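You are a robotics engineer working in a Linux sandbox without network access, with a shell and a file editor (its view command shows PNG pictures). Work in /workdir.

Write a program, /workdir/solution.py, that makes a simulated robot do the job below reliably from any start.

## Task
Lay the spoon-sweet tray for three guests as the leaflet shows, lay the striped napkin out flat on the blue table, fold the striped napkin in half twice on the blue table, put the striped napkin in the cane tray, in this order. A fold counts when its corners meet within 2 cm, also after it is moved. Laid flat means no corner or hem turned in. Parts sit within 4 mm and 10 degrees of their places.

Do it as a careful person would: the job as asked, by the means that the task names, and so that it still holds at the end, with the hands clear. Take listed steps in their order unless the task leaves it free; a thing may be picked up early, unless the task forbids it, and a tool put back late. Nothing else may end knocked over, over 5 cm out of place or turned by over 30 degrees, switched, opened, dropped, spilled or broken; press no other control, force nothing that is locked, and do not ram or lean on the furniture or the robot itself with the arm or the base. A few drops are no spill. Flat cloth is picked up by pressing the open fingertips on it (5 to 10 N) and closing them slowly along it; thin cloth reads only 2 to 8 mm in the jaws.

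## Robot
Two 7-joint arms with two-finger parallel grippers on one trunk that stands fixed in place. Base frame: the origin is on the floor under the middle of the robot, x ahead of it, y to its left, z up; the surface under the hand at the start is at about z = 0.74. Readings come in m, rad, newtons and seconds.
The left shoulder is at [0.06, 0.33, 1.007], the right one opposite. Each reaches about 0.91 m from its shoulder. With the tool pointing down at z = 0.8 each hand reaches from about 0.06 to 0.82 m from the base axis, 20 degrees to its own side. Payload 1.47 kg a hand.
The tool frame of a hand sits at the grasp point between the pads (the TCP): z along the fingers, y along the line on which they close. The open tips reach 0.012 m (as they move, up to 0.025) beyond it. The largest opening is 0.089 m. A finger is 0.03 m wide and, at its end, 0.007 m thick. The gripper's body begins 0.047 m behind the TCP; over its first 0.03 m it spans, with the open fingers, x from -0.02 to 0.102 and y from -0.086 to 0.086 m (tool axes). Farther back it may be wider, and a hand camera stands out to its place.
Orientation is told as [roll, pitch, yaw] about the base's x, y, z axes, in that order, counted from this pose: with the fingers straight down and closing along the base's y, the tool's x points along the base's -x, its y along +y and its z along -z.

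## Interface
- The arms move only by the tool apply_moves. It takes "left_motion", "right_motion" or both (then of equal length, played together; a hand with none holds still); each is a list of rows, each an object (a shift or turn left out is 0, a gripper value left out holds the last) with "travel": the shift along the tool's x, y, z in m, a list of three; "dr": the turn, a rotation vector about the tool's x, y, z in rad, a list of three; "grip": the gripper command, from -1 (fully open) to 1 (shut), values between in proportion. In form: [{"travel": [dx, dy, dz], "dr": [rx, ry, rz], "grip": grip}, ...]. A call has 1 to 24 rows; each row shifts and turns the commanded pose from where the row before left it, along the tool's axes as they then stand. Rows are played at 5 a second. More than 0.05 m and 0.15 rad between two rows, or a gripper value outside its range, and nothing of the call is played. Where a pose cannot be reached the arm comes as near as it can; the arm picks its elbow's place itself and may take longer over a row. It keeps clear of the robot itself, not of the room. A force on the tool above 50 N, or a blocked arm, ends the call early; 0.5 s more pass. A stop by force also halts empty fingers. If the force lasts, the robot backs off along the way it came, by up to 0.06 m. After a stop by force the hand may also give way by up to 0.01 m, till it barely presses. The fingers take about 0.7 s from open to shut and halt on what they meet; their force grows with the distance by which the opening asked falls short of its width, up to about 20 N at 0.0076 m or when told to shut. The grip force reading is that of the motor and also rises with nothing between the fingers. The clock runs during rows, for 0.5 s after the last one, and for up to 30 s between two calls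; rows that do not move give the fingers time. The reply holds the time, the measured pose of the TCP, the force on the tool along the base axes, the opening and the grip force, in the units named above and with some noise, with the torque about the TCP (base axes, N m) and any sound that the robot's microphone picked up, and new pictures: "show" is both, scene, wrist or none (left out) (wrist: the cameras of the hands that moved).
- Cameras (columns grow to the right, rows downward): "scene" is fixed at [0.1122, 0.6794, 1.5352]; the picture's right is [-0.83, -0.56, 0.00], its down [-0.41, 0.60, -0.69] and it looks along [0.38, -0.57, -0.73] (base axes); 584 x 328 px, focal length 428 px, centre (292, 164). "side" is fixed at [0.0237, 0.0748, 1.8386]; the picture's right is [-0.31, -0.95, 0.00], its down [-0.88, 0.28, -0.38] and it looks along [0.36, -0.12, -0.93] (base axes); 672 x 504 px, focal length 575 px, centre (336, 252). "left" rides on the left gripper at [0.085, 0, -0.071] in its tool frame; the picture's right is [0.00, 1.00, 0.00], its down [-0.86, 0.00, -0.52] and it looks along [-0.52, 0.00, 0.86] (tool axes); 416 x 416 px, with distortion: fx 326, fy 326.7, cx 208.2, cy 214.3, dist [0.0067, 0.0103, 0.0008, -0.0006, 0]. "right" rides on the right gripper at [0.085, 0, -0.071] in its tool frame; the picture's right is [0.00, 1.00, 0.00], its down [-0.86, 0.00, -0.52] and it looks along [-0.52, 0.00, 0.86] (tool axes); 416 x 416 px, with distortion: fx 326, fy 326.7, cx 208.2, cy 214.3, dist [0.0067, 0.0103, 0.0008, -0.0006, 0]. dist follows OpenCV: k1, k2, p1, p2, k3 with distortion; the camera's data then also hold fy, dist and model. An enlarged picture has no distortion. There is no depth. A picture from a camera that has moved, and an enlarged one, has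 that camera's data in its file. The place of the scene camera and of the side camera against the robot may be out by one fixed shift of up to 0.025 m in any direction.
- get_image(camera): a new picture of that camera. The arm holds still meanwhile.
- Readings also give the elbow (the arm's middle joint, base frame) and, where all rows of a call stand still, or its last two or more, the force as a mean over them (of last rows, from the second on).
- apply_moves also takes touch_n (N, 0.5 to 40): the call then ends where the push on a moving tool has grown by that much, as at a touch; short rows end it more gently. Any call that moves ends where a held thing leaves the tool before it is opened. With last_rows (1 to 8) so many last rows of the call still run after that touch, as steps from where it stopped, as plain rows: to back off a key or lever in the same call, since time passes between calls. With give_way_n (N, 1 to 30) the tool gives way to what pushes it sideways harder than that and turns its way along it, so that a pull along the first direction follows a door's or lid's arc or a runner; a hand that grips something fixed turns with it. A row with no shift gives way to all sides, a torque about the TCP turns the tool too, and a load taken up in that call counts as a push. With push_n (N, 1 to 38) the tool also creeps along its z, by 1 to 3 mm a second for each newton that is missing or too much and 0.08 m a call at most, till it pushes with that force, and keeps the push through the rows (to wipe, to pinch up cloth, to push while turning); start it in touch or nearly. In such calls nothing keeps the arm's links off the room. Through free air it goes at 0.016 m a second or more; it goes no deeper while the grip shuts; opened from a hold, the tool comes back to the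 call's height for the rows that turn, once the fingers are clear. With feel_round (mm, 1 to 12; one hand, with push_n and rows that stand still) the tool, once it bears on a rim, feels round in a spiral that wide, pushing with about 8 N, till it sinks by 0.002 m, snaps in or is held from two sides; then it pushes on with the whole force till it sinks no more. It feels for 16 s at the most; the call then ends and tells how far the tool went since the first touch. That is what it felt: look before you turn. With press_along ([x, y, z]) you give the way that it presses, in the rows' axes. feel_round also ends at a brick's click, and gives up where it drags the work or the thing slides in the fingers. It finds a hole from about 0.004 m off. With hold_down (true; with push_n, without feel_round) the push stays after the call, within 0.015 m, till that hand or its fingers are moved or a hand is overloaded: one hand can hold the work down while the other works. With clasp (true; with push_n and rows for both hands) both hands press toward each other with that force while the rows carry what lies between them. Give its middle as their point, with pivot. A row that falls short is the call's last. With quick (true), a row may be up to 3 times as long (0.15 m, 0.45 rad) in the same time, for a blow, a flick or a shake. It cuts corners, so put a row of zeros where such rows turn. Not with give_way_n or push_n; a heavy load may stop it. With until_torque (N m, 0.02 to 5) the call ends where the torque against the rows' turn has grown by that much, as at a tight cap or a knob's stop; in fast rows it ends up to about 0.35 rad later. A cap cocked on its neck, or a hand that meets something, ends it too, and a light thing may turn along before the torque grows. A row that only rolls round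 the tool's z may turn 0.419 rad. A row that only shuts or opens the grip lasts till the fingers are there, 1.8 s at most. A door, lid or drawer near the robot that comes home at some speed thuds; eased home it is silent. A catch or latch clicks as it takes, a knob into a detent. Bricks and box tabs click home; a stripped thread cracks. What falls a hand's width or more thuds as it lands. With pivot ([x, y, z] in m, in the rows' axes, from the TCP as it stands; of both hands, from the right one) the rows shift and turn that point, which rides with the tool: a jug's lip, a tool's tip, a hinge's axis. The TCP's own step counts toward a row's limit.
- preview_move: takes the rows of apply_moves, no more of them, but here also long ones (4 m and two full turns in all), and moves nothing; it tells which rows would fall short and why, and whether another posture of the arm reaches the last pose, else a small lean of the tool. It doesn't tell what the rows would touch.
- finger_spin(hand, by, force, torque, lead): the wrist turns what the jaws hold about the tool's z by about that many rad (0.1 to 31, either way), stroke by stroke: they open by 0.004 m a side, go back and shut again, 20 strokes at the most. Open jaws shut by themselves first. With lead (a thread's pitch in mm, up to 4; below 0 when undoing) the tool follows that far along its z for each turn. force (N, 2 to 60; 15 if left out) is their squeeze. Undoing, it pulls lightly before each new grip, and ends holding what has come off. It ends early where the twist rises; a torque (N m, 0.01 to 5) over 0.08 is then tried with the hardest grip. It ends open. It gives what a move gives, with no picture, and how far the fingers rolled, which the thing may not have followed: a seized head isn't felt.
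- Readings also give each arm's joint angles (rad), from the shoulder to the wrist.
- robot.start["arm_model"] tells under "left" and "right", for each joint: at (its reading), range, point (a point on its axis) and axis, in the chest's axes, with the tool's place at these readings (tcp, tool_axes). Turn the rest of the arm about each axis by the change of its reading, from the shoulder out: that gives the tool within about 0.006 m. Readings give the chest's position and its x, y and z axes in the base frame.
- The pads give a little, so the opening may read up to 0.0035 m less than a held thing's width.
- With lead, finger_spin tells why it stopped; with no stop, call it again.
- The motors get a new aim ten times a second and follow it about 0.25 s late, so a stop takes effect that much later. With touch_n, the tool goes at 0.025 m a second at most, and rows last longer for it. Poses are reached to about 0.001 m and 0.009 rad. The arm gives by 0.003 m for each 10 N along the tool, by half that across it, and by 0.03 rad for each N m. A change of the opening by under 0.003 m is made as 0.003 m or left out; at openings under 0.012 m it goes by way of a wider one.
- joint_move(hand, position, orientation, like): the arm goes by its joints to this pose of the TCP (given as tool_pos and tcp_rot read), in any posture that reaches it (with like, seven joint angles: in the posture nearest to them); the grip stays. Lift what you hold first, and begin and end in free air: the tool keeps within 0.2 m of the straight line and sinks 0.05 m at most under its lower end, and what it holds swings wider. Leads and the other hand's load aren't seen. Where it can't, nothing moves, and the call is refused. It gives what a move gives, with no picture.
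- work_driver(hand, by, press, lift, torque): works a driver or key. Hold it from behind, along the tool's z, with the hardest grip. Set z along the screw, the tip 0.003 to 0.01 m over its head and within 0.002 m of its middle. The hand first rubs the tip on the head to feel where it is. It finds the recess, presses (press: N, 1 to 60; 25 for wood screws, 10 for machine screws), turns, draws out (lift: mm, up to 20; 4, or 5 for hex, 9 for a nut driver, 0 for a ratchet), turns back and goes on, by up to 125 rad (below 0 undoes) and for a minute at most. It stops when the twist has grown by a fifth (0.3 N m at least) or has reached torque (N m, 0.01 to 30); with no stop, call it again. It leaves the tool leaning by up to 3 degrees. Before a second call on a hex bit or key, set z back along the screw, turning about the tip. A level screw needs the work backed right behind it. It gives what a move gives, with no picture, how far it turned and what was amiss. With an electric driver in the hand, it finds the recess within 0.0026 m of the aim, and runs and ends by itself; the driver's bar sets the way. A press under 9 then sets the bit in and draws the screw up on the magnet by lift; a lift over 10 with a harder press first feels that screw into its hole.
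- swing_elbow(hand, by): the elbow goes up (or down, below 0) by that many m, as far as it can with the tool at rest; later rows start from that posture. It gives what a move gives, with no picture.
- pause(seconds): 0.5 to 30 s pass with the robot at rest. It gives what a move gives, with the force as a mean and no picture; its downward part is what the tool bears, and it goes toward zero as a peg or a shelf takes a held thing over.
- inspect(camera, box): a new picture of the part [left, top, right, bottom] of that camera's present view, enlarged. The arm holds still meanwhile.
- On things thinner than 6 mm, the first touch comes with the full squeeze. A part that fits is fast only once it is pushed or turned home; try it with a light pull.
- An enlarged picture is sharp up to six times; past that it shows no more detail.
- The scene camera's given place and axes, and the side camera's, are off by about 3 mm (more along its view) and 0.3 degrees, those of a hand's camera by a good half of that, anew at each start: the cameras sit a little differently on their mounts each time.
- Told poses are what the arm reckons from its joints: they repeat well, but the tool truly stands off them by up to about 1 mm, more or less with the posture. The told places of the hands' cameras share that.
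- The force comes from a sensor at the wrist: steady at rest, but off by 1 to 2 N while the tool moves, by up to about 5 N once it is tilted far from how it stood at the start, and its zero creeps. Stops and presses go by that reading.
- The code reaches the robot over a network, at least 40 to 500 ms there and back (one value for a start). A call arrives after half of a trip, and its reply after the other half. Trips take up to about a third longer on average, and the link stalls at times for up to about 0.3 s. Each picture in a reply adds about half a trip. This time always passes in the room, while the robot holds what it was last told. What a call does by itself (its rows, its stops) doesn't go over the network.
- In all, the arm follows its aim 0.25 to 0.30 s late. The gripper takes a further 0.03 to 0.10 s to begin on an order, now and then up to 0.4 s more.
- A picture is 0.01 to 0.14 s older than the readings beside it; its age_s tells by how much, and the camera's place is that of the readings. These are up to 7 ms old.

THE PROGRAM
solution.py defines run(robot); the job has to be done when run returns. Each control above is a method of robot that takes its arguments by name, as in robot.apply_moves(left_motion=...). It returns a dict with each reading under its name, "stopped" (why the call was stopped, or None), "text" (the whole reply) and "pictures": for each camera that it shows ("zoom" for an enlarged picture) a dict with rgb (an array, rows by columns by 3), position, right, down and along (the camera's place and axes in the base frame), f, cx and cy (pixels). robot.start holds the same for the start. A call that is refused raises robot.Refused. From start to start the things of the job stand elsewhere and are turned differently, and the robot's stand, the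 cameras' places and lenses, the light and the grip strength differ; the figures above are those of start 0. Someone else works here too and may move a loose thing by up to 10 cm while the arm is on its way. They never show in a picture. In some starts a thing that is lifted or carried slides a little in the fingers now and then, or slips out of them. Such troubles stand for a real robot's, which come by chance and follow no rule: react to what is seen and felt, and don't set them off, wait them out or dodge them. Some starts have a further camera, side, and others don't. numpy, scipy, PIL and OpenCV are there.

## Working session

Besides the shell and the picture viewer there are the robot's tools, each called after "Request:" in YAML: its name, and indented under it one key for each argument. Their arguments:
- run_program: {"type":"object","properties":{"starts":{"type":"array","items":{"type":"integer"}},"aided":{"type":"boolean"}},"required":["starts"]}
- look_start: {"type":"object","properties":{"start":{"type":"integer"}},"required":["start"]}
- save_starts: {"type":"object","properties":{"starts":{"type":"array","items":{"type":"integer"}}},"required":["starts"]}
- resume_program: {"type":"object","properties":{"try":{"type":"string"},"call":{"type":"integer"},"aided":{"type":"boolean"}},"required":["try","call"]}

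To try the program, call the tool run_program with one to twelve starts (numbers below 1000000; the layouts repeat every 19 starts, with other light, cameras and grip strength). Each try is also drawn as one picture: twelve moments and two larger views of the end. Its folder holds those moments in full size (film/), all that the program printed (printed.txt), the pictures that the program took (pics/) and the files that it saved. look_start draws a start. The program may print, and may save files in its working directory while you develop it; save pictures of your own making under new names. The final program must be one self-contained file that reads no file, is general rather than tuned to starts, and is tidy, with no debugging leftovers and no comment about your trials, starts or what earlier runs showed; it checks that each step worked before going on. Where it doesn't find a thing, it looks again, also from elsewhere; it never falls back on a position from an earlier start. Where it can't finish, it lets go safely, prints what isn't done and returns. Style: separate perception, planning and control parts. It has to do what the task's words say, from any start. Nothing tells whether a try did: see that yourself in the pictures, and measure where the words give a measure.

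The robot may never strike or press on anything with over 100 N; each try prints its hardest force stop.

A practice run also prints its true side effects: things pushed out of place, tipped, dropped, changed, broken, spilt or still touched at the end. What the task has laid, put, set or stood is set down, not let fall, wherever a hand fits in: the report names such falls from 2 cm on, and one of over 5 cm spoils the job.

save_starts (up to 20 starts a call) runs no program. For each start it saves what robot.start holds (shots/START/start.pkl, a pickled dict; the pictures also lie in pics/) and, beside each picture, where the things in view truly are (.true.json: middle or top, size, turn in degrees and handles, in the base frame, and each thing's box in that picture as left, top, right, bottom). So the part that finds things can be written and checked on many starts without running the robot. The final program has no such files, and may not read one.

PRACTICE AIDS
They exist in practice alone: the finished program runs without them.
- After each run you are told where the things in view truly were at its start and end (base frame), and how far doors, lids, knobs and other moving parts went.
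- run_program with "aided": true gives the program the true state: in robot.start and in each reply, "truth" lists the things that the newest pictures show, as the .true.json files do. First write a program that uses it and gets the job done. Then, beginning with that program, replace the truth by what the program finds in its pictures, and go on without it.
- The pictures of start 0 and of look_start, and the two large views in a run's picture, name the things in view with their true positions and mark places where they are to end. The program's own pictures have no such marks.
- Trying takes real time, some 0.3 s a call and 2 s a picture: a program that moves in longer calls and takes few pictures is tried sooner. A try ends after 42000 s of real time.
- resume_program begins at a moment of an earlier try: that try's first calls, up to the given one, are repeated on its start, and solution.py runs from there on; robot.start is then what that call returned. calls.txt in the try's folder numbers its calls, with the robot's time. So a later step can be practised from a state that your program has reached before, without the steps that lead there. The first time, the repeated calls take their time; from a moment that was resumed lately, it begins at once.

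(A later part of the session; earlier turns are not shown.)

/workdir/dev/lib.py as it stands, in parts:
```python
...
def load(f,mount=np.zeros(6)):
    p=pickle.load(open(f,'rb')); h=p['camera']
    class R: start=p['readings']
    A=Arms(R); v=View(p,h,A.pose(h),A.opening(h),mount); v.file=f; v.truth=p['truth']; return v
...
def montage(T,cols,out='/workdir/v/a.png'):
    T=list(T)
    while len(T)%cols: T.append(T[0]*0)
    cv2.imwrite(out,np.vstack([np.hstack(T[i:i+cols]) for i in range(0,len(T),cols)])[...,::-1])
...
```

```bash
cd /workdir/dev; cat p2b_napkin.py; cat xloop.py xv.py; cat t91.py
```

```text
NAPKIN_SIDE = 0.27
NAPKIN = Kind("napkin", (NAPKIN_SIDE / 2, NAPKIN_SIDE / 2), 0.0, 0.002, period=np.pi / 2)
SHORTEST_SIDES = np.array([(0.264, 0.264), (0.122, 0.255), (0.12, 0.12)])
LONGEST_SIDES = np.array([(0.29, 0.29), (0.15, 0.292), (0.152, 0.158)])
DEEPEST_FLAWS = (0.0068, 0.0092, 0.016)
STRIPE_FROM_HEM = {True: 0.0445, False: 0.032}
REDNESS = np.array([1.0, -1.0, 0.0])


def is_cloth(colour):
    return colour @ WARMTH > 0.3


@dataclass
class Tip:
    """A place where the napkin's outline juts out: the way it points, the angle that the outline turns by,
    and how much it looks like one of the napkin's own corners."""
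    xy: np.ndarray
    outward: np.ndarray
    turn: float
    likeness: float


@dataclass
class Flaw:
    """A place on the napkin's proper outline, and how far inside of it the cloth ends."""
    xy: np.ndarray
    outward: np.ndarray
    depth: float


class Cloth:
    """The napkin as views from above show it: the patch of warm colour on the table that has the most red in it."""

    def __init__(self, views, grid, scene):
        self.grid, self.view = grid, views[0]
        in_picture = colour_field(views, grid, 0.001, lambda colour: 1) > 0
        views = [view.without(scene.solids()) for view in views]
        warm, gap = colour_field(views, grid, 0.001, is_cloth) > 0.5, scene.table.gap(grid.xy)
        warm = warm & (gap < -0.013) | ndimage.binary_opening(warm & (gap < -0.002), iterations=7)
        self.red = colour_field(views, grid, 0.001, lambda colour: np.clip((colour @ REDNESS - 0.5) / 0.4, 0, 1))
        labels, count = ndimage.label(ndimage.binary_opening(warm, iterations=2))
        reds = ndimage.sum_labels(self.red, labels, np.arange(1, count + 2))
        self.mask = ndimage.binary_fill_holes(labels == reds.argmax() + 1)
        self.share = self.mask.sum() * (grid.cell / NAPKIN_SIDE) ** 2
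        self.found = self.share > 0.08
        self.whole = self.found and in_picture[ndimage.binary_dilation(self.mask, iterations=3)].all()
        self.inside = (ndimage.distance_transform_edt(self.mask) - ndimage.distance_transform_edt(~self.mask)) * grid.cell
        if self.found:
            self.centre = grid.xy[self.mask].mean(0)
            self.outline = grid.xy[self.mask & ~ndimage.binary_erosion(self.mask)]

    def box(self):
        return box_round(self.outline)

    def corners(self):
        """The outline's four outermost points, counterclockwise."""
        ways = heading(self.box().yaw + (np.arange(4) + 0.5) * np.pi / 2)
        return self.outline[(self.outline @ ways).argmax(0)]

    def corners_toward(self, way):
        """The two corners of the side that faces a way."""
        return sorted(self.corners(), key=lambda corner: corner @ heading(way))[2:]

    def tips(self):
        """The places that stay outermost over a wide range of directions, counterclockwise."""
        ways = heading(np.arange(120) * np.pi / 60)
        outermost, tips = self.outline[(self.outline @ ways).argmax(0)], []
        close = np.linalg.norm(outermost[:, None] - outermost, axis=-1) < 0.008
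        while close.sum(1).max() >= 8:
            group = close[close.sum(1).argmax()].copy()
            outward = unit(ways[:, group].sum(1))
            xy = self.outline[(self.outline @ outward).argmax()]
            tips.append(Tip(xy, outward, group.sum() * np.pi / 60, self.corner_likeness(xy)))
            close[group] = close[:, group] = False
        return sorted(tips, key=lambda tip: bearing(tip.outward))

    def corner_likeness(self, xy):
        """How well two hems at a right angle, with the first stripe at its proper distance, fit at a point."""
        spots = xy + patch((-0.002, 0, 0.002), (-0.002, 0, 0.002))
        angles, short, best = np.arange(0, 2 * np.pi, 0.06), np.linspace(0.003, 0.024, 6), 0.0
        cloth, red = self.mask.astype(np.float32), self.red
        for red_hem, mirror in itertools.product((True, False), (1, -1)):
            stripe = STRIPE_FROM_HEM[red_hem]
            long = np.linspace(0.003, stripe + 0.005, 10)
            tests = [(1 - cloth, patch(short - 0.004, (-0.003, -0.007))), (1 - cloth, patch((-0.003, -0.007), long - 0.004)),
                     (cloth, patch(short, 0.002)), (cloth, patch(0.002, long)),
                     (cloth - red, patch(short[:4], np.linspace(0.008, stripe - 0.01, 4))),
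                     (red, patch(short[:4], (stripe - 0.003, stripe + 0.003))),
                     (0.3 + 0.7 * red if red_hem else 1 - red, patch(short, 0.0015))]
            axes = np.stack([heading(angles).T, mirror * heading(angles + np.pi / 2).T], 1)
            shares = [self.grid.read(layer, spots[:, None, None] + points @ axes).mean(-1) for layer, points in tests]
            best = max(best, np.prod(shares, 0).max())
        return best

    def frame(self):
        """The points where straight lines along the four sides meet."""
        corners, lines = self.corners(), []
        for a, b in zip(corners, np.roll(corners, -1, 0)):
            along, across = ((self.outline - a) @ turn2(bearing(b - a))).T
            on_side = (np.abs(along - dist(a, b) / 2) < 0.43 * dist(a, b) + 0.002) & (np.abs(across) < 0.05)
            along, across = np.append(along[on_side], (0, 1e-3 + dist(a, b))), np.append(across[on_side], (0, 0))
            slope, offset = 0.0, np.median(across)
            for _ in range(6):
                slope, offset = np.polyfit(along, across, 1, w=1 / np.hypot(1, (across - slope * along - offset) / 0.002))
            normal = turn2(bearing(b - a)) @ (-slope, 1)
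            lines.append((*normal, normal @ a + offset))
        pairs = [np.array([lines[k - 1], lines[k]]) for k in range(4)]
        return np.array([np.linalg.lstsq(pair[:, :2], pair[:, 2], rcond=None)[0] for pair in pairs])

    def bluntness(self, way):
        """How wide the outline is at its very end in a way."""
        left, middle, right = ((self.outline @ heading(way + aside)).max() for aside in (0.5, 0.0, -0.5))
        return (left + right - 2 * np.cos(0.5) * middle) / np.sin(0.5)

    def flaw(self):
        """The place where the napkin falls shortest of its frame, or where a corner is blunt."""
        frame = self.frame()
        spots = np.vstack(np.linspace(frame, np.roll(frame, 1, 0), 40))
        depths = -self.grid.read(self.inside, spots)
        depths[:4] = np.maximum(depths[:4], [0.55 * self.bluntness(self.diagonal(bearing(xy - self.centre))) for xy in frame])
        worst = spots[depths.argmax()]
        ranges = np.linalg.norm(self.outline - worst, axis=1)
        near = self.outline[ranges < 1.15 * ranges.min() + 1e-4].mean(0)
        return Flaw(worst, unit(unit(worst - near) + unit(worst - self.centre)), depths.max())

    def diagonal(self, about):
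        """The way of the diagonal that runs nearest to a given way."""
        return about + wrap(self.box().yaw + np.pi / 4 - about, np.pi / 2)

    def has_size(self, folds, slack=0.0):
        """Whether the sides are as long as those of the napkin folded so many times."""
        framed, outer = (np.sort(np.linalg.norm(four - np.roll(four, 1, 0), axis=1)) for four in (self.frame(), self.corners()))
        return ((framed > SHORTEST_SIDES[folds].repeat(2) - slack).all()
                and (np.maximum(framed, outer) < LONGEST_SIDES[folds].repeat(2) + slack).all())

    def fits_box(self, folds):
        """Whether the rectangle round the napkin is about that of the one folded so many times, even if a corner droops."""
        sides = 2 * np.sort(self.box().kind.half)
        return (0.9 * SHORTEST_SIDES[folds] < sides).all() and (sides < LONGEST_SIDES[folds] + 0.005).all()

    def lies_folded(self, folds, slack=0.0):
        """Whether the outline is that of the napkin folded so many times, with no corner or hem turned in."""
        return self.has_size(folds, slack) and self.flaw().depth < DEEPEST_FLAWS[folds] + slack

    def same_as(self, other):
        return other is not None and np.abs(other.grid.read(other.inside, self.outline)).mean() < 0.004

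    def agrees_with(self, view, scene):
        """Whether a closer view still shows the napkin's edge where it was."""
        colour, seen = view.without(scene.solids()).sample(lifted(self.grid.xy, 0.001))
        band = seen & (np.abs(np.abs(self.inside) - 0.012) < 0.005) & (scene.table.gap(self.grid.xy) < -0.005)
        return band.sum() < 300 or (is_cloth(colour) == self.mask)[band].mean() > (0.85 if self.share > 0.9 else 0.72)


def edge_error(view, table, near):
    """How much farther out than it is thought to be a view shows the table's edge round a point of it."""
    grid = Grid.around(near, 0.16, 0.001)
    top = ndimage.binary_opening(colour_field([view], grid, 0.0, is_table) > 0.5, iterations=2)
    gap = table.gap(grid.xy)
    outermost = np.where(top & (gap < 0.015), gap, -1.0).max(0)
    found = outermost[(outermost > -0.012) & (table.gap(grid.xy[-1]) < -0.02)]
    return float(np.median(found)) if len(found) > 30 else 0.0


def stripes_in(view, scene):
    """The smallest rectangle round the napkin's stripes near the cane tray, or None if none lie in that tray."""
    grid = Grid.around(scene.basket.xy, 0.16, 0.001)
    view = view.without([solid for solid in scene.solids() if solid is not scene.basket])
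    red = grid.xy[ndimage.binary_opening(colour_field([view], grid, 0.01, lambda colour: colour @ REDNESS > 1.0) > 0.5, iterations=2)]
    if (scene.basket.gap(red) < -0.01).sum() > 200:
        return box_round(red)


def lies_stowed(stripes, basket):
    return (stripes is not None and basket.gap(stripes.corners()).max() < 0.0
            and 0.028 < min(stripes.kind.half) and abs(max(stripes.kind.half) - NAPKIN_SIDE / 4) < 0.011)
LIMIT = 72 * 60
def zoom_at(F, cloth, tag, xy, half):
    r = F.arms.robot; uv = cloth.view.project(lifted(xy + half * heading(np.arange(8) * np.pi / 4).T, 0.005)); m = uv.mean(0); h = np.ptp(uv, axis=0).max() / 2
    m = np.clip(m, h, 415 - h)
    try: r.inspect(camera='right', box=[int(m[0] - h), int(m[1] - h), int(m[0] - h) + int(2 * h), int(m[1] - h) + int(2 * h)]); note('SNAP zoom', r.n, tag, xy, F.spines)
    except Exception as e: note('ZOOMFAIL', str(e)[:80])
_tv = NapkinFolder.view
def _zv(self):
    cloth = _tv(self); k = len(self.spines)
    if k == 0 and cloth.lies_folded(0, 0.002): zoom_at(self, cloth, 'flat', cloth.centre, 0.195)
    if k == 1: zoom_at(self, cloth, 'once', cloth.centre, 0.155)
    if k == 2:
        zoom_at(self, cloth, 'twice', cloth.centre, 0.1); h = corner_handle(cloth, self.spines); zoom_at(self, cloth, 'corner', h.xy + 0.03 * heading(h.inward), 0.05)
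    return cloth
NapkinFolder.view = _zv
_stow = NapkinFolder.stow
def _stow2(self, cloth):
    if _time.time() - _T0 > 56 * 60: return _stow(self, cloth)
    note('ALL DONE'); self.nearly_flat = 0; self.give_up_folds(cloth); raise Setback('again')
NapkinFolder.stow = _stow2
# whole-job testbed with truth logging (works unaided too)
def truth_of(robot, name): return [t for t in robot.truth or [] if t['name'] == name and 'centre' in t]
AIDED = lambda r: bool(r.start.get('truth'))
def forks(self, tag):
    r = self.arms.robot
    if not AIDED(r): return
    r.get_image(camera='scene'); tr = truth_of(r, 'serving tray')
    if not tr: return note('FORKS', tag, 'unseen')
    T = Thing(TRAY, np.array(tr[0]['centre'][:2]), np.radians(tr[0]['yaw']))
    note('FORKS', tag, T.xy, sorted(('x%.0f y%.1f yaw%.0f tilt%d' % (*(1000 * (T.inward(t['centre']) - RACK_AT)), wrap(t['yaw'] - tr[0]['yaw'], 180), t['tilt'])) for t in truth_of(r, 'sweet fork') if T.gap(t['centre']) < 0 and t['centre'][2] < 0.815))
def tell(F, tag, fresh=True):
    r = F.arms.robot
    if not AIDED(r): return
    if fresh: r.get_image(camera='right')
    t = [t for t in r.truth or [] if t['name'] == 'striped napkin']
    if not t: return note('SNAP', tag, r.n, 'unseen')
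    C = np.array(t[0]['own_corners']); p = F.arms.pose('right'); w = F.arms.opening('right'); D = (C - p.p) @ p.R - (0, w / 2, tip_length(w))
    note('SNAP', tag, r.n, '|'.join('%4.0f %4.0f %4.0f' % tuple(-1000 * d[::-1]) for d in D) if fresh else '', 'E%.0f' % (1000 * max(dist(u, v) for u in C for v in C)), 'w%.1f' % (1000 * w))
_wuf, _view, _lay, _stowed = NapkinFolder.work_upper_finger, NapkinFolder.view, NapkinFolder.lay_in_basket, lies_stowed
def _w(self, opening, rows):
    _wuf(self, opening, rows)
    if not opening: tell(self, 'shut%d' % len(self.spines))
def _timed_view(self):
    if _time.time() - _T0 > LIMIT + 600 * bool(self.spines): raise Trouble('time')
    return _view(self)
_F = []
def lies_stowed(stripes, basket):
    ok = _stowed(stripes, basket); tell(_F[0], 'laid %s' % ok, False); return ok
NapkinFolder.work_upper_finger, NapkinFolder.view = _w, _timed_view
_tidy, _straight = NapkinFolder.tidy_away, TrayLayer.straighten_forks
def _tidy2(self):
    _F.append(self); r = self.arms.robot; note('TRAY DONE', r.n, 'edge', near_edge(self.scene.table, -0.2)); r.tag = 'cloth'
    try: _tidy(self); note('NAPKIN DONE', _time.time() - _T0)
    except Trouble as t: note('TROUBLE', t); raise
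def _straight2(self):
    _straight(self); forks(self, 'end')
NapkinFolder.tidy_away, TrayLayer.straighten_forks = _tidy2, _straight2
# corners through the folds, in the cloth's own frame: a = beyond the end/open edge of fold 2, b = beyond the open side of fold 1, z
import sys,glob,re,pickle
from lib import *
from t5 import scene_of
for d in sorted(glob.glob('/workdir/runs/'+sys.argv[1])):
    on=False; rows=[]
    for l in open(d+'/log.txt'):
        w=l.split()
        if w[0]=='FOLD': on=True; ref=None; print(d[-3:])
        if w[0] in('TUG','SPAN','ALL'): on=False
        if on and w[0]=='SNAP' and w[1] in('view','laid'):
            n=int(w[2] if w[1]=='view' else w[3]); p=pickle.load(open(f'{d}/c{n:03d}.pkl','rb')); t=[t for t in p['truth'] if t['name']=='striped napkin']
            if not t: continue
            C=np.array(t[0]['own_corners']); c=np.array(t[0]['centre']); E=max(dist(u,v) for u in C for v in C)
            if E>0.1:
                k=np.argsort(-(C[:,:2]@heading(0.9))); far,near=k[:2],k[2:]
                if ref is None: order=[*far[np.argsort(C[far,2])],*near[np.argsort(-C[near,2])]]; ref=1
                A=unit((C[far].mean(0)-C[near].mean(0))[:2]); Bv=turn2(np.pi/2)@A
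                R=np.c_[np.abs((C-c)[:,:2]@A)-0.135,(C-c)[:,:2]@Bv-0.0675,C[:,2]-0.74]
            else:
                m=C[order[0]]; yaw=bearing((m-c)[:2])-np.pi/4
                R=np.c_[(C-m)[:,:2]@turn2(yaw),C[:,2]-0.74]
            print('  %4d'%n,*['%4.0f%4.0f%4.0f|'%tuple(1000*r) for r in R[order]],'E%.0f'%(1000*E) if E<0.1 else '')
```

```bash
cd /workdir/dev; OMP_NUM_THREADS=1 python3 t91.py '074*' 2>&1 | cut -c1-220
```

```text
320
   469    3  -5   1|   -2  -4   8|    3  -4   4|   -1  -6   1| 
   480    3  -4   1|   -3  -3   8|    2  -3   3|   -3  -4   0| 
   491    2  -5   1|   -3  -4   8|    3  -4   3|   -1  -5   0| 
   503    0   0   1|   -4   1   6|    2   6   7|   -9   6   9| E13
325
   584    2  -8   4|    5  -4   4|    3 -12   3|    2  -1   1| 
   595    1 -10   5|    5  -6   5|    0 -12  -1|   -6  -3 -16| 
   607    0   0   3|    2   4   2|    5   2  10|  -14   1  11| E19
325
   721    1  -6   1|    1  -6   2|   -6  -9  12|    4  -2   7| 
   731   -0  -4   1|   -2  -5   2|   -6  -8   8|    3  -2  -1| 
   743    0   0   1|    3  -0   1|   -3  -7   8|   -4  -1  13| E14
   756    0   0 -17|    1  -2 -16|   -0  -6  -3|   -0   4   3| E20
   767    0   0 -14|    2  -1 -14|    0  -5   0|   -1   5   5| E20
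   783    0   0   6|    3  -4   6|   -6 -11  12|   -7  -3  15| E14
327
   503    7  -3   1|    0  -4   2|   -0  -4   1|    5  -5   1| 
   514    6  -4   1|   -1  -5   2|   -3  -4 -10|    0  -5 -10| 
   526    0   0   1|   -6  -2   2|  -10   2   4|    2   2   6| E12
327
   621   -3  -4   1|    5  -6   2|   -2  -5   2|    6  -5   1| 
   632   -3  -5   1|    6  -9   2|   -3  -7  -2|    4  -7  -5| 
   644    0   0   1|   13  -3   1|   -4  -9   5|   -5  -6   6| E19
   656    0   0 -11|   14  -0  -8|   -1  -7   4|   -3  -2   5| E22
   668    0   0 -12|   14  -1 -11|   -0  -7   4|   -2  -3   5| E23
   682    0   0 -12|   14  -1 -11|   -0  -7   3|   -2  -3   5| E23
   694    0   0 -12|   14   0 -11|   -0  -7   3|   -2  -2   5| E23
   705    0   0   1|   14  -2   2|   -3 -11   4|   -4  -8   4| E19
   709    0   0   1|   14  -2   2|   -3 -11   4|   -4  -8   4| E19
329
   583    5  -4   5|   -2  -9  11|    2  -7   3|    3  -5   1| 
   594    3  -4   5|   -4  -9  11|    2  -7  -3|   -0  -6 -11| 
   607    0   0   4|   -6  -4  11|    0   0  13|   -5   1  13| E10
   619    0   0 -10|   -3  -3  -2|    3   1  -2|   -3   2   4| E14
   634    0   0 -10|   -3  -3  -2|    3   1  -2|   -3   2   4| E14
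   650    0   0  10|   -3  -3  14|    0   0  15|   -6  -2  19| E11
333
   586    4  -4   1|   -2  -4   2|    1  -4   2|    1  -3   1| 
   598    3  -4   1|   -3  -4   2|   -3  -5 -10|   -4  -4 -14| 
   608    1  -3   1|   -4  -3   2|   -3  -3  -7|   -3  -3 -11| 
   620    0   0   1|   -4   1   1|    1  -4   6|   -6   0   6| E8
336
   577    2  -6   1|    0  -7   2|    2  -7   1|    4  -5   1| 
   587    1  -8   1|   -1  -8   2|   -6  -9 -18|   -3  -7 -14| 
   597    1  -6   1|   -1  -7   2|   -4  -7 -13|   -1  -6  -8| 
   609    0   0   1|   -1  -0   2|  -14  -5  19|   -1  -4  16| E23
   622    0   0 -13|   -2  -2  -9|   -9  -0  12|    3   0   6| E27
   638    0   0   6|   -1   0   7|  -17  -4  21|   -2  -4  17| E23
338
   407    1  -2   2|    5  -5   3|   -2  -4  11|    4  -3   1| 
   417   -0  -3   2|    5  -5   3|   -1  -4   7|    2  -4  -8| 
   429    0   0   2|    6  -2   2|    4  -0   2|    8  -1  11| E12
340
   709    8  -4   1|   -2  -5   1|   -1  -2   1|    4  -6   1| 
   722    6  -5   1|   -4  -5   1|   -7  -3 -12|   -7  -8 -19| 
   732    6  -4   1|   -4  -4   1|   -6  -2 -11|   -5  -6 -17| 
   744    0   0   1|  -10  -0   1|    2  -3   9|   -4  -7  14| E16
   756    0   0  -8|  -14  -3 -12|    3  -2   4|   -3  -5  10| E25
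   772    0   0   8|   -8   3   6|    0  -5  15|   -7  -7  18| E16
347
   407    5  -4   1|    3  -6   2|    3  -4   5|    3  -5   1| 
   419    5  -4   1|    2  -6   2|   -1  -4 -14|   -6  -6 -18| 
   431    0   0   1|   -1  -2   2|    3  -0   2|   -7   2  10| E13
347
   574    4  -2   1|    1  -8   9|   -2  -5   4|    4  -5   1| 
   587    4  -3   1|    0  -8   8|   -4  -2   3|   -7  -8 -19| 
   599    0   0   1|   -2  -2   2|   -7  -1  11|  -20  -6  21| E29
   611    0   0 -12|   -1  -3 -10|   -3   1   0|  -15  -5  19| E35
   627    0   0   6|    0  -2   7|   -6  -3  14|  -18  -8  25| E27
351
   505    4  -6   1|    3  -5   4|  -10  -5   1|    0  -6   1| 
   508    4  -6   1|    3  -5   4|  -10  -5   1|    0  -6   1| 
353
   478    2  -4   1|    6  -8   2|   -1 -11   2|    2  -1   1| 
   491    2  -5   1|    6  -9   2|   -4 -11  -9|   -2  -3 -15| 
   501    1  -5   1|    5  -8   2|   -3 -10  -5|   -2  -3 -13| 
   513    0   0   1|    6  -3   1|    6 -17  13|    1  -5  10| E22
356
   545    1  -7   1|    8  -7   2|   -0 -15  16|   -3   0  16| 
   556   -0  -6   1|    6  -6   2|    0 -12  13|   -2   0  13| 
   568    0   0   1|    6   1   2|   -0   2   5|   13  -2   5| E14
356
   699   -1  -9  10|   -4  -5  18|    3  -5   4|    2  -9   1| 
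   710   -1  -9  10|   -5  -5  18|    2  -4  -6|   -0  -9  -9| 
   722    0   0   8|   -2   6  13|    0   9  15|   -4   0  14| E12
   735    0   0  -8|    1   5   0|    4   8   0|   -6   1   5| E14
   751    0   0   8|   -1  -2  12|    0   6  11|  -17   6  10| E18
```

```bash
cd /workdir/dev; grep -h "SNAP zoom" /workdir/runs/074*/log.txt | grep -E "twice|corner" | wc -l; for d in /workdir/runs/074*; do echo $d; grep "SNAP zoom" $d/log.txt | awk '{printf "%s:%s ", $3,$4}'; echo; done; cat t92.py; sed -n 1,60p lib.py
```

```text
58
/workdir/runs/074_start320
418:flat 446:flat 470:once 481:once 492:once 504:twice 505:corner 
/workdir/runs/074_start325
561:flat 585:once 596:once 608:twice 609:corner 678:flat 722:once 732:once 744:twice 745:corner 757:twice 758:corner 768:twice 769:corner 
/workdir/runs/074_start327
480:flat 504:once 515:once 527:twice 528:corner 598:flat 622:once 633:once 645:twice 646:corner 657:twice 658:corner 669:twice 670:corner 683:twice 684:corner 695:twice 696:corner 706:twice 707:corner 710:twice 711:corner 
/workdir/runs/074_start329
559:flat 584:once 595:once 608:twice 609:corner 620:twice 621:corner 635:twice 636:corner 
/workdir/runs/074_start333
535:flat 562:flat 587:once 599:once 609:once 621:twice 622:corner 
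/workdir/runs/074_start336
535:flat 555:flat 578:once 588:once 598:once 610:twice 611:corner 623:twice 624:corner 
/workdir/runs/074_start338
387:flat 408:once 418:once 430:twice 431:corner 
/workdir/runs/074_start340
677:flat 686:flat 710:once 723:once 733:once 745:twice 746:corner 757:twice 758:corner 
/workdir/runs/074_start347
384:flat 408:once 420:once 432:twice 433:corner 551:flat 575:once 588:once 600:twice 601:corner 612:twice 613:corner 
/workdir/runs/074_start351
456:flat 475:flat 484:flat 506:once 
/workdir/runs/074_start353
457:flat 479:once 492:once 502:once 514:twice 515:corner 
/workdir/runs/074_start356
520:flat 546:once 557:once 569:twice 570:corner 675:flat 700:once 711:once 723:twice 724:corner 736:twice 737:corner 
# rectified crops round the napkin: t92.py cols size half RUN:n,n ... (centre = napkin centre, or the mean of corners if E small and half<0.06)
from lib import *
cols,size,H=int(sys.argv[1]),int(sys.argv[2]),float(sys.argv[3]); T=[]
for a in sys.argv[4:]:
    d,ns=a.split(':'); d=glob.glob('/workdir/runs/'+d)[0]
    for n in map(int,ns.split(',')):
        v=load(f'{d}/c{n:03d}.pkl'); t=[t for t in v.truth or [] if t['name']=='striped napkin'][0]; C=np.array(t['own_corners'])
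        c=np.array(t['centre'][:2]) if H>0.06 else C[np.argsort(C[:,:2]@heading(0.9))[:2],:2].mean(0)
        S,U=np.meshgrid(np.linspace(H,-H,size),np.linspace(H,-H,size)); P=np.stack([c[0]+U,c[1]+S],-1)
        im=cv2.remap(v.picture['rgb'],v.project(lifted(P,0.003)).astype(np.float32),None,cv2.INTER_CUBIC)
        px=lambda p:(int((H-(p[1]-c[1]))/2/H*size),int((H-(p[0]-c[0]))/2/H*size))
        for k,p in enumerate(C): cv2.circle(im,px(p),1,(0,0,255),-1)
        cv2.putText(im,'%s #%d'%(d[-3:],n),(3,12),0,0.4,(255,255,0),1); T.append(im)
montage(T,cols)
import glob,pickle,sys,os
_src=''.join(open(f).read() for f in sorted(glob.glob('/workdir/dev/p[0-9]*.py'),key=lambda f:f.replace('_','0')))
def note(*a): print(*a)
exec(compile(_src,'src','exec'))
np.set_printoptions(precision=4,suppress=True,linewidth=200)
def load(f,mount=np.zeros(6)):
    p=pickle.load(open(f,'rb')); h=p['camera']
    class R: start=p['readings']
    A=Arms(R); v=View(p,h,A.pose(h),A.opening(h),mount); v.file=f; v.truth=p['truth']; return v
def views(d,mount=np.zeros(6)): return [load(f,mount) for f in sorted(glob.glob(f'/workdir/runs/{d}/c*.pkl'))]
def known(V,name):
    o={}
    for v in V:
        for t in v.truth or []:
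            if t['name']==name and 'centre' in t: o[tuple(t['centre'])]=t
    return list(o.values())
def montage(T,cols,out='/workdir/v/a.png'):
    T=list(T)
    while len(T)%cols: T.append(T[0]*0)
    cv2.imwrite(out,np.vstack([np.hstack(T[i:i+cols]) for i in range(0,len(T),cols)])[...,::-1])
def plane(v,o,a,b,ha,hb,res,step=0.01,grid=0.3):
    S,T=np.meshgrid(np.arange(-ha,ha,res),np.arange(hb,-hb,-res))
    uv=v.project(np.array(o)+S[...,None]*np.array(a)+T[...,None]*np.array(b)).astype(np.float32)
    im=cv2.remap(v.picture['rgb'],uv,None,cv2.INTER_CUBIC); ov=im.copy()
    for k in range(-40,41):
        u=int(round((k*step+ha)/res)); w=int(round((hb-k*step)/res)); col=(255,0,0) if k==0 else (255,255,0) if k%5==0 else (255,255,255)
        cv2.line(ov,(u,0),(u,5000),col,1); cv2.line(ov,(0,w),(5000,w),col,1)
    return cv2.addWeighted(im,1-grid,ov,grid,0)
def overlay(v,things,scale=1.0,label=''):
    im=v.picture['rgb'].copy(); im[v.clear==0]=(im[v.clear==0]*0.6+(0,0,60)).astype(np.uint8); im=cv2.resize(im,None,fx=scale,fy=scale,interpolation=cv2.INTER_CUBIC if scale>=1 else cv2.INTER_AREA)
    for t in things:
        (pts,nrm,h,rays),n=sight_edges(v,t,0.002); r=misfit(v,(pts,nrm,h,rays),t)
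        for e in t.kind.edges:
            P=t.outward(e.points); N=e.normals@turn2(t.yaw).T; H=t.lift+e.height
            for u in v.project(lifted(P,H)): cv2.circle(im,tuple(((u+0.5)*scale).astype(int).tolist()),1,(255,0,0),-1)
        for u,a in zip(v.project(lifted(t.outward(pts),h+t.lift)),r): cv2.circle(im,tuple(((u+0.5)*scale).astype(int).tolist()),1,(0,255,0) if abs(a)<1.5 else (255,255,0),-1)
    cv2.putText(im,v.file.split('/')[-1][:-4]+' '+label,(4,14),0,0.45,(255,255,0),1)
    return im
def refreshes(d,pat='*'):
    out=[]
    for f in sorted(glob.glob(f'/workdir/runs/{d}/f[0-9]*_{pat}.pk')):
        r=pickle.load(open(f,'rb')); v=load(f'/workdir/runs/{d}/c{r["n"]:03d}.pkl'); v.eye,v.axes=r['eye'],r['axes']
        m=copy.copy(v); m.clear=np.unpackbits(r['clear'])[:416*416].reshape(416,416); r['v'],r['m']=v,m; r['chain']=v.picture['chain']; out.append(r)
    return out
KINDS={k.name:k for k in (TRAY,JAR,GLASS,DISH,BLOCK,BASKET)}
```

```bash
cd /workdir/dev; grep -n "^def \|^class \|^[A-Z_, ]* = " p3b_napkin.py; sed -n '/^SCOOP/,$p' p3b_napkin.py | head -170
```

```text
3:FINGERTIP = patch(np.linspace(-0.014, 0.014, 15), np.linspace(0.0005, 0.0065, 4))
4:STOW_OPENING = 0.06
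5:PRESS_OPENING = 0.07
6:WIPE_OPENINGS = np.linspace(0.01, 0.066, 12)
7:TIP_LENGTH = 0.025
8:LEAN = 0.5
9:SCOOP_YAW, SCOOP_LEAN, SCOOP_OPENING, SCOOP_HEIGHT = 0.45, 0.9, 0.085, 0.009
10:HALF_DIAGONAL = NAPKIN_SIDE / 4 * np.sqrt(2)
11:HANGING_DIAGONAL = 0.166
15:class Style:
25:PLAIN = Style(0.038, 6, 0.55)
26:OTHER_STYLES = [Style(0.038, 3, inset=0.004), Style(0.038, 4, 0.5, turn=np.pi / 2), PLAIN,
28:FOLD_STYLE = Style(0.037, 7, inset=0.008)
29:WIDER_TO_SPREAD = 0.016
32:def plan_site(table, solids):
53:def overview_pose(hand, spot, distance, turn=0.0):
60:def plan_pivot(site, solids):
67:def folding_place(site):
72:def near_edge(table, y):
78:def has_drop(table):
83:def scooping_place(table):
88:def lane(table):
95:class Handle:
107:def end_handle(cloth, spine, length):
115:def corner_handle(cloth, spines):
121:def plan_shift(basket, site, pivot, table, solids):
138:def toward_home(basket, home, napkin):
144:def rim_grasp(basket, shift, solids, stripes):
156:def fingertips_at(hand, xy, height, yaw, lean):
171:class Line:
194:def hoist(first, last):
201:def touching_down(last, way, length, run, dip=0.008):
207:def drape(last, way, length, run, dip=0.008):
214:def over_edge(table, last, length, aside=0.0):
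232:def room_along(lines, solids):
238:def room_to_land(lines, solids):
244:class Pinch:
259:def pinch_near(cloth, xy, closing, style):
269:class Carry:
284:def plan_carry(pinches, first, up, down, solids):
309:def plan_tug(cloth, tip, style, hanging, site, solids):
326:def hem_pinches(cloth, hem, style):
337:def plan_spreading(cloth, left, right, style, site, table, solids):
356:class Stroke:
363:def plan_wipe(flaw, solids):
378:def plan_sliding(stops, table, solids):
391:def turning_at(xy, turn):
396:def edge_merit(cloth, a, b):
407:def is_among(tip, spots):
411:def choose_tug(cloth, shunned, first):
417:def choose_spreading(cloth, shunned, stuck, style, site, table, solids):
439:def plan_flip(cloth, flaw, site, solids):
457:def middle_line(cloth):
465:def plan_fold(cloth, site, table, solids):
492:def scoop_pose(point, yaw, lean, opening=0.0):
498:def plan_scoop(handle):
505:def plan_turnover(handle, length):
512:def plan_hoisting(handle):
519:def plan_stowing(basket, solids, length=HANGING_DIAGONAL):
536:def plan_fetching(stripes, basket, site, solids):
SCOOP_YAW, SCOOP_LEAN, SCOOP_OPENING, SCOOP_HEIGHT = 0.45, 0.9, 0.085, 0.009
HALF_DIAGONAL = NAPKIN_SIDE / 4 * np.sqrt(2)
HANGING_DIAGONAL = 0.166


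@dataclass
class Style:
    """A way to pinch: a light push well inside the edge takes the top layer alone, a firm one takes all.
    `cover` is the share of each fingertip that lies on the cloth; `turn` turns the jaws from across a hem to along it."""
    opening: float
    push: float
    cover: float = 1.0
    inset: float = 0.0
    turn: float = 0.0


PLAIN = Style(0.038, 6, 0.55)
OTHER_STYLES = [Style(0.038, 3, inset=0.004), Style(0.038, 4, 0.5, turn=np.pi / 2), PLAIN,
                Style(0.044, 3, inset=0.025), Style(0.05, 7, inset=0.012)]
FOLD_STYLE = Style(0.037, 7, inset=0.008)
WIDER_TO_SPREAD = 0.016


def plan_site(table, solids):
    """Where the napkin can lie flat with room round it and in reach of both hands."""
    ground, grid = Grid((0.05, -0.75), (0.95, 0.55), 0.002), Grid((0.3, -0.5), (0.7, 0.3), 0.004)
    free = 0.01 - table.gap(ground.xy)
    for solid in solids:
        free = np.minimum(free, solid.gap(ground.xy) - 0.2 * np.clip(solid.lift + solid.kind.height - 0.04, 0, 0.12))
    steps, best = np.linspace(-0.5, 0.5, 14) * NAPKIN_SIDE, None
    for yaw in np.arange(-0.4, 0.7, 0.05):
        site = Thing(NAPKIN, np.zeros(2), yaw)
        room = ground.read(free, grid.xy[:, :, None] + site.outward(patch(steps, steps))).min(-1)
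        reach = np.ones(grid.shape)
        for hand, end in itertools.product(HANDS, (-1, 1)):
            out = np.linalg.norm(grid.xy + site.outward((end * 0.13, SIDE[hand] * 0.12)) - SHOULDER[hand][:2], axis=-1)
            reach = np.minimum(reach, np.minimum(0.70 - out, out - 0.24))
        merit = np.minimum(room, 0.03) + 0.05 * room + 0.2 * np.minimum(reach, 0.1) + np.minimum(reach, 0.02) - 0.02 * abs(yaw)
        cell = np.unravel_index(merit.argmax(), grid.shape)
        if best is None or merit[cell] > best[0]:
            best = merit[cell], Thing(NAPKIN, grid.xy[cell], yaw)
    return best[1]


def overview_pose(hand, spot, distance, turn=0.0):
    """A pose that looks straight down on a spot, or at a slant where that is out of reach."""
    yaw = bearing(spot - SHOULDER[hand][:2]) + np.pi + turn
    poses = [viewing_pose(lifted(spot, 0), distance, yaw, slant, 0.1) for slant in (0.1, 0.0, 0.2, -0.1, 0.3, -0.2, -0.35)]
    return max(poses, key=lambda pose: min(reach_margin(hand, pose), 0.02))


def plan_pivot(site, solids):
    """The spot near the site where the napkin has room to turn round."""
    spots = site.xy + patch(*[np.arange(-0.08, 0.081, 0.004)] * 2)
    room = np.min([solid.gap(spots) for solid in solids], 0) - NAPKIN_SIDE / np.sqrt(2)
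    return spots[(np.minimum(room, 0.012) - 0.1 * np.linalg.norm(spots - site.xy, axis=1)).argmax()]


def folding_place(site):
    """Where the napkin is to lie between its folds: near its site, and well before the right shoulder."""
    return np.array([site.xy[0] - 0.02, np.clip(site.xy[1], -0.24, -0.17)])


def near_edge(table, y):
    """The point of the table's near edge at a y."""
    track = patch(np.arange(0, 0.7, 0.001), y)
    return track[np.argmax(table.gap(track) < 0)]


def has_drop(table):
    """Whether cloth can hang down between the table and the robot's stand."""
    return near_edge(table, -0.2)[0] > STAND_FRONT + 0.055


def scooping_place(table):
    """The point of the table's edge, beside the robot's stand, where a finger can get under the folded napkin."""
    return near_edge(table, np.clip(table.corners()[:, 1].min() + 0.085, STAND_END - 0.08, STAND_END - 0.053))


def lane(table):
    """The places by which the folded napkin's middle gets past the right shoulder."""
    x = max(scooping_place(table)[0] + 0.11, 0.32)
    return [np.array([x + 0.01, -0.27]), np.array([x, -0.42])]


@dataclass
class Handle:
    """A point of the folded napkin's outline, the way from there into the napkin, how far it can jut out
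    over the table's edge without drooping, and the length that the jaws are to take by its faces."""
    xy: np.ndarray
    inward: float
    overhang: float
    bite: float

    def point(self, inward, height):
        return lifted(self.xy + inward * heading(self.inward), height)


def end_handle(cloth, spine, length):
    """The end of the napkin that is folded once, beside its open corners. The open side has a known length,
    and is on the left for one who looks into the napkin."""
    near, far = sorted(cloth.corners_toward(spine + np.pi), key=lambda corner: corner @ heading(spine + np.pi / 2))
    inward = bearing(far - near)
    return Handle(far - turn2(inward) @ (length, 0.019), inward, 0.025, 0.026)


def corner_handle(cloth, spines):
    """The open corner of the napkin that is folded twice."""
    box, inward = cloth.box(), cloth.diagonal(spines[0] + wrap(spines[1] - spines[0]) / 2)
    return Handle(box.xy - np.hypot(*box.kind.half) * heading(inward), inward, 0.041, 0.033)


def plan_shift(basket, site, pivot, table, solids):
    """The shortest way to slide the cane tray well clear of where the napkin is to lie, to turn, and to be scooped up."""
    shifts = [length * heading(angle) for length in np.arange(0, 0.45, 0.01) for angle in np.arange(-2.4, 0.8, 0.1)]
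    strip, square = (scooping_place(table) + turn2(SCOOP_YAW) @ (ahead, -0.02) for ahead in (0.1, 0.168))
    circles = [(pivot, NAPKIN_SIDE / np.sqrt(2)), (strip, 0.56 * NAPKIN_SIDE), (square, HALF_DIAGONAL),
               *((xy, HALF_DIAGONAL) for xy in np.linspace(*lane(table), 4))]

    def room(shift):
        halfway, end = (Thing(BASKET, basket.xy + part * shift, basket.yaw) for part in (0.5, 1.0))
        edge = np.vstack([halfway.corners(), end.corners()])
        return min(site.gap(end.corners()).min() - 0.07, *(end.gap(xy) - radius - 0.02 for xy, radius in circles),
                   2 * (0.03 - table.gap(edge).max()), 0.72 - dist(end.xy, SHOULDER["right"][:2]),
                   *(solid.gap(edge).min() - 0.01 for solid in solids), 0.0)

    return max(shifts, key=room)


def toward_home(basket, home, napkin):
    """The place on the cane tray's way home before it comes too near to the middle of the napkin, folded twice."""
    way = np.linspace(basket.xy, home, 30)
    return [basket.xy, *itertools.takewhile(lambda xy: replace(basket, xy=xy).gap(napkin) > HALF_DIAGONAL + 0.015, way)][-1]


def rim_grasp(basket, shift, solids, stripes):
    """The pose with the jaws astride a wall of the cane tray that is best in reach before and after a shift,
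    and clear of the napkin if that lies inside."""
    def merit(pose):
        ends = [pose, pose.moved(shift)]
        return (min(*(reach_margin("right", end) for end in ends), 0.04) - 0.03 * abs(unit(pose.xy - basket.xy) @ turn2(np.pi / 2) @ unit(shift))
                + min(clearance(ends, hand_points(0.03), solids).min(), 0.02) + (min(stripes.gap(pose.xy), 0.03) if stripes else 0))

    return max((Pose(lifted(basket.xy + 0.092 * heading(wall), 0.037), wall + turn)
                for wall in basket.yaw + np.arange(4) * np.pi / 2 for turn in (-np.pi / 2, np.pi / 2)), key=merit)


def fingertips_at(hand, xy, height, yaw, lean):
    """The pose with the shut fingertips at a point, leaning along the arm as far as its reach asks for."""
    out, best = unit(xy - SHOULDER[hand][:2]), None
    for extra in sorted(np.linspace(-0.7, 0.7, 15), key=abs) if height > 0.03 else (0.0,):
        pose = Pose([0, 0, 0], yaw, lean + extra * out)
        pose = pose.at(lifted(xy, height) - TIP_LENGTH * pose.R[:, 2])
        margin = reach_margin(hand, pose)
        if best is None or margin > best[0]:
            best = margin, pose
        if margin > 0.008:
            break
    return best[1]


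@dataclass
class Line:
    """The level line between the hands' fingertips. Its yaw is the way ahead, with the left hand on the left;
    `tilt` leans the fingers that way. A line without span is one hand's place."""
    middle: np.ndarray
    yaw: float
    span: float
    height: float = 0.0
    tilt: float = 0.0
```

```bash
cd /workdir/dev; sed -n 455,545p p3b_napkin.py; cat > t102.py <<'E'
# zoom pictures: t102.py cols size RUN:n,n
import sys,glob,pickle,cv2,numpy as np
from lib import montage
cols,size=int(sys.argv[1]),int(sys.argv[2]);T=[]
for a in sys.argv[3:]:
    d,ns=a.split(':'); d=glob.glob('/workdir/runs/'+d)[0]
    for n in map(int,ns.split(',')):
        p=pickle.load(open(f'{d}/c{n:03d}.pkl','rb'))
        im=cv2.resize(p['rgb'],(size,size),interpolation=cv2.INTER_AREA); cv2.putText(im,'%s #%d %s'%(d[-3:],n,p['rgb'].shape[0]),(3,12),0,0.4,(255,255,0),1); T.append(im)
montage(T,cols)
E
OMP_NUM_THREADS=1 python3 t102.py 4 360 '074*336:610' '074*347:600' '074*353:514' '074*325:608' '074*327:645' '074*340:745' '074*356:569' '074*325:744' '074*320:504' '074*333:621' '074*338:430' '074*329:608'
```

```text
def middle_line(cloth):
    """The line to fold the napkin along that faces the robot best, and the length of the halves."""
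    corners = cloth.frame()
    middles = (corners + np.roll(corners, -1, 0)) / 2
    lines = [(Line.between(middles[k], middles[k - 2]), dist(middles[k - 1], middles[k - 3]) / 2) for k in range(4)]
    return min(lines, key=lambda option: abs(wrap(option[0].yaw - 0.2)))


def plan_fold(cloth, site, table, solids):
    """Both hands pinch up the ends of a middle line, let the halves hang together,
    and draw them onto the table: over its edge where there is room for that."""
    (line, length), best = middle_line(cloth), None
    first, hanging = replace(line, span=line.span - 2 * FOLD_STYLE.inset), length - FOLD_STYLE.opening / 2
    pinches = {hand: Pinch(first.end(hand), heading(first.yaw), FOLD_STYLE) for hand in HANDS}
    options = itertools.product((True, False), (0.0, 0.25, 0.5), patch(np.arange(-0.09, 0.07, 0.03), np.arange(-0.06, 0.1, 0.03)))
    for by_edge, yaw, shift in sorted(options, key=lambda option: (not option[0], 2 * option[1] + 10 * np.linalg.norm(option[2]))):
        middle = Line(folding_place(site) + shift, first.yaw + wrap(yaw - first.yaw), first.span - 0.003)
        half = Thing(Kind("napkin", (length / 2, line.span / 2), 0.0, 0.0), middle.middle, middle.yaw)
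        last = middle.moved(hanging - length / 2, 0.008, -LEAN)
        down = over_edge(table, last, hanging) if by_edge else drape(last, 1, hanging, 0.02)
        raised = replace(first, height=hanging + 0.055)
        up = [raised, *hoist(raised, replace(down[0], height=raised.height))[1::2]]
        margin = min(-table.gap(half.corners()).max() - 0.01, room_to_land(up[1:] + down, solids) - 0.015,
                     *(solid.gap(half.corners()).min() - 0.01 for solid in solids))
        if best and margin <= best.margin:
            continue
        carry = plan_carry(pinches, first, up, down, solids)
        carry.margin = min(carry.margin, margin)
        if best is None or carry.margin > best.margin:
            best = carry
        if best.margin > 0.003:
            break
    return best


def scoop_pose(point, yaw, lean, opening=0.0):
    """The pose with the jaws one over the other, the lower fingertip at a point, and the fingers leaning the way of `yaw`."""
    pose = Pose([0, 0, 0], yaw + np.pi / 2, lean * heading(yaw))
    return pose.at(point - pose.R @ (0.0, opening / 2, tip_length(opening)))


def plan_scoop(handle):
    """Poses that take the lower fingertip down outside of a handle that juts out, in under it, and up with it."""
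    under = handle.overhang - 0.012
    return [scoop_pose(handle.point(inward, height), handle.inward, SCOOP_LEAN, SCOOP_OPENING) for inward, height in
            ((-0.022, 0.07), (-0.022, -0.045), (under, -0.045), (under, -0.002), (under + 0.002, 0.007), (handle.bite, SCOOP_HEIGHT))]


def plan_turnover(handle, length):
    """Poses that turn one end of a length of cloth over onto the other, without pulling on the half that stays."""
    free = length / 2 - handle.bite + 0.0035
    return [scoop_pose(handle.point(handle.bite + on * free, SCOOP_HEIGHT + up * free), handle.inward, lean) for on, up, lean in
            ((0.3, 0.45, 0.6), (0.65, 0.75, 0.3), (1.0, 0.93, 0.0), (1.45, 0.55, -0.25), (1.85, 0.2, -0.55), (2.0, 0.07, -0.7))]


def plan_hoisting(handle):
    """Poses that lift the napkin by its corner without drawing it over the table's edge."""
    return [scoop_pose(handle.point(handle.bite + HANGING_DIAGONAL * (1 - np.cos(angle)),
                                    SCOOP_HEIGHT + HANGING_DIAGONAL * (np.sin(angle) + 0.1 * angle ** 2)),
                       handle.inward, SCOOP_LEAN * (1 - angle / 2)) for angle in np.linspace(0.3, 1.5, 5)]


def plan_stowing(basket, solids, length=HANGING_DIAGONAL):
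    """The napkin, hanging by its open corner, is laid on a corner of the cane tray's rim and drawn in along the diagonal."""
    strokes = []
    for yaw in basket.yaw + (np.arange(4) + 0.5) * np.pi / 2:
        ahead = np.append(heading(yaw), 0.0)
        rim, middle = lifted(basket.xy, basket.kind.height) + 0.126 * ahead, lifted(basket.xy, 0.0)
        poses = [scoop_pose(rim + 0.012 * ahead + (length + up) * UP, yaw, 0.2) for up in (0.025, -0.012)]
        poses += [scoop_pose(rim + (length - 0.012) * (np.cos(angle) * UP - np.sin(angle) * ahead), yaw, 0.2 + 0.4 * angle)
                  for angle in (0.4, 0.8, 1.2)]
        poses += [scoop_pose(middle - (length - HALF_DIAGONAL - short) * ahead + height * UP, yaw, 0.75)
                  for short, height in ((0.018, 0.04), (0.004, 0.02))]
        twists = np.array([arm_posture("right", pose)[2] for pose in poses])
        strokes.append(Stroke("right", poses, min(*(room_alone("right", pose) for pose in poses), 2 - np.abs(np.diff(twists)).max(),
                                                  clearance(poses, hand_points(0.0), solids).min())))
    return max(strokes, key=lambda stroke: min(stroke.margin, 0.03) - 0.003 * abs(wrap(stroke.poses[0].yaw - np.pi / 2 - SCOOP_YAW)))


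def plan_fetching(stripes, basket, site, solids):
    """One hand lifts the napkin out of the cane tray by any part, and draws it onto its site."""
    xy = basket.outward(np.clip(basket.inward(stripes.xy), -0.04, 0.04))
    first = Line(xy, bearing(site.xy - xy), 0.0)
    down = drape(Line(site.xy + 0.08 * heading(first.yaw), first.yaw, 0.0, 0.006), 1, 0.18, 0.0)
    pinch = Pinch(xy, heading(basket.yaw), Style(0.05, 10))
    return plan_carry({"right": pinch}, first, [replace(first, height=0.25)], down, solids)
```

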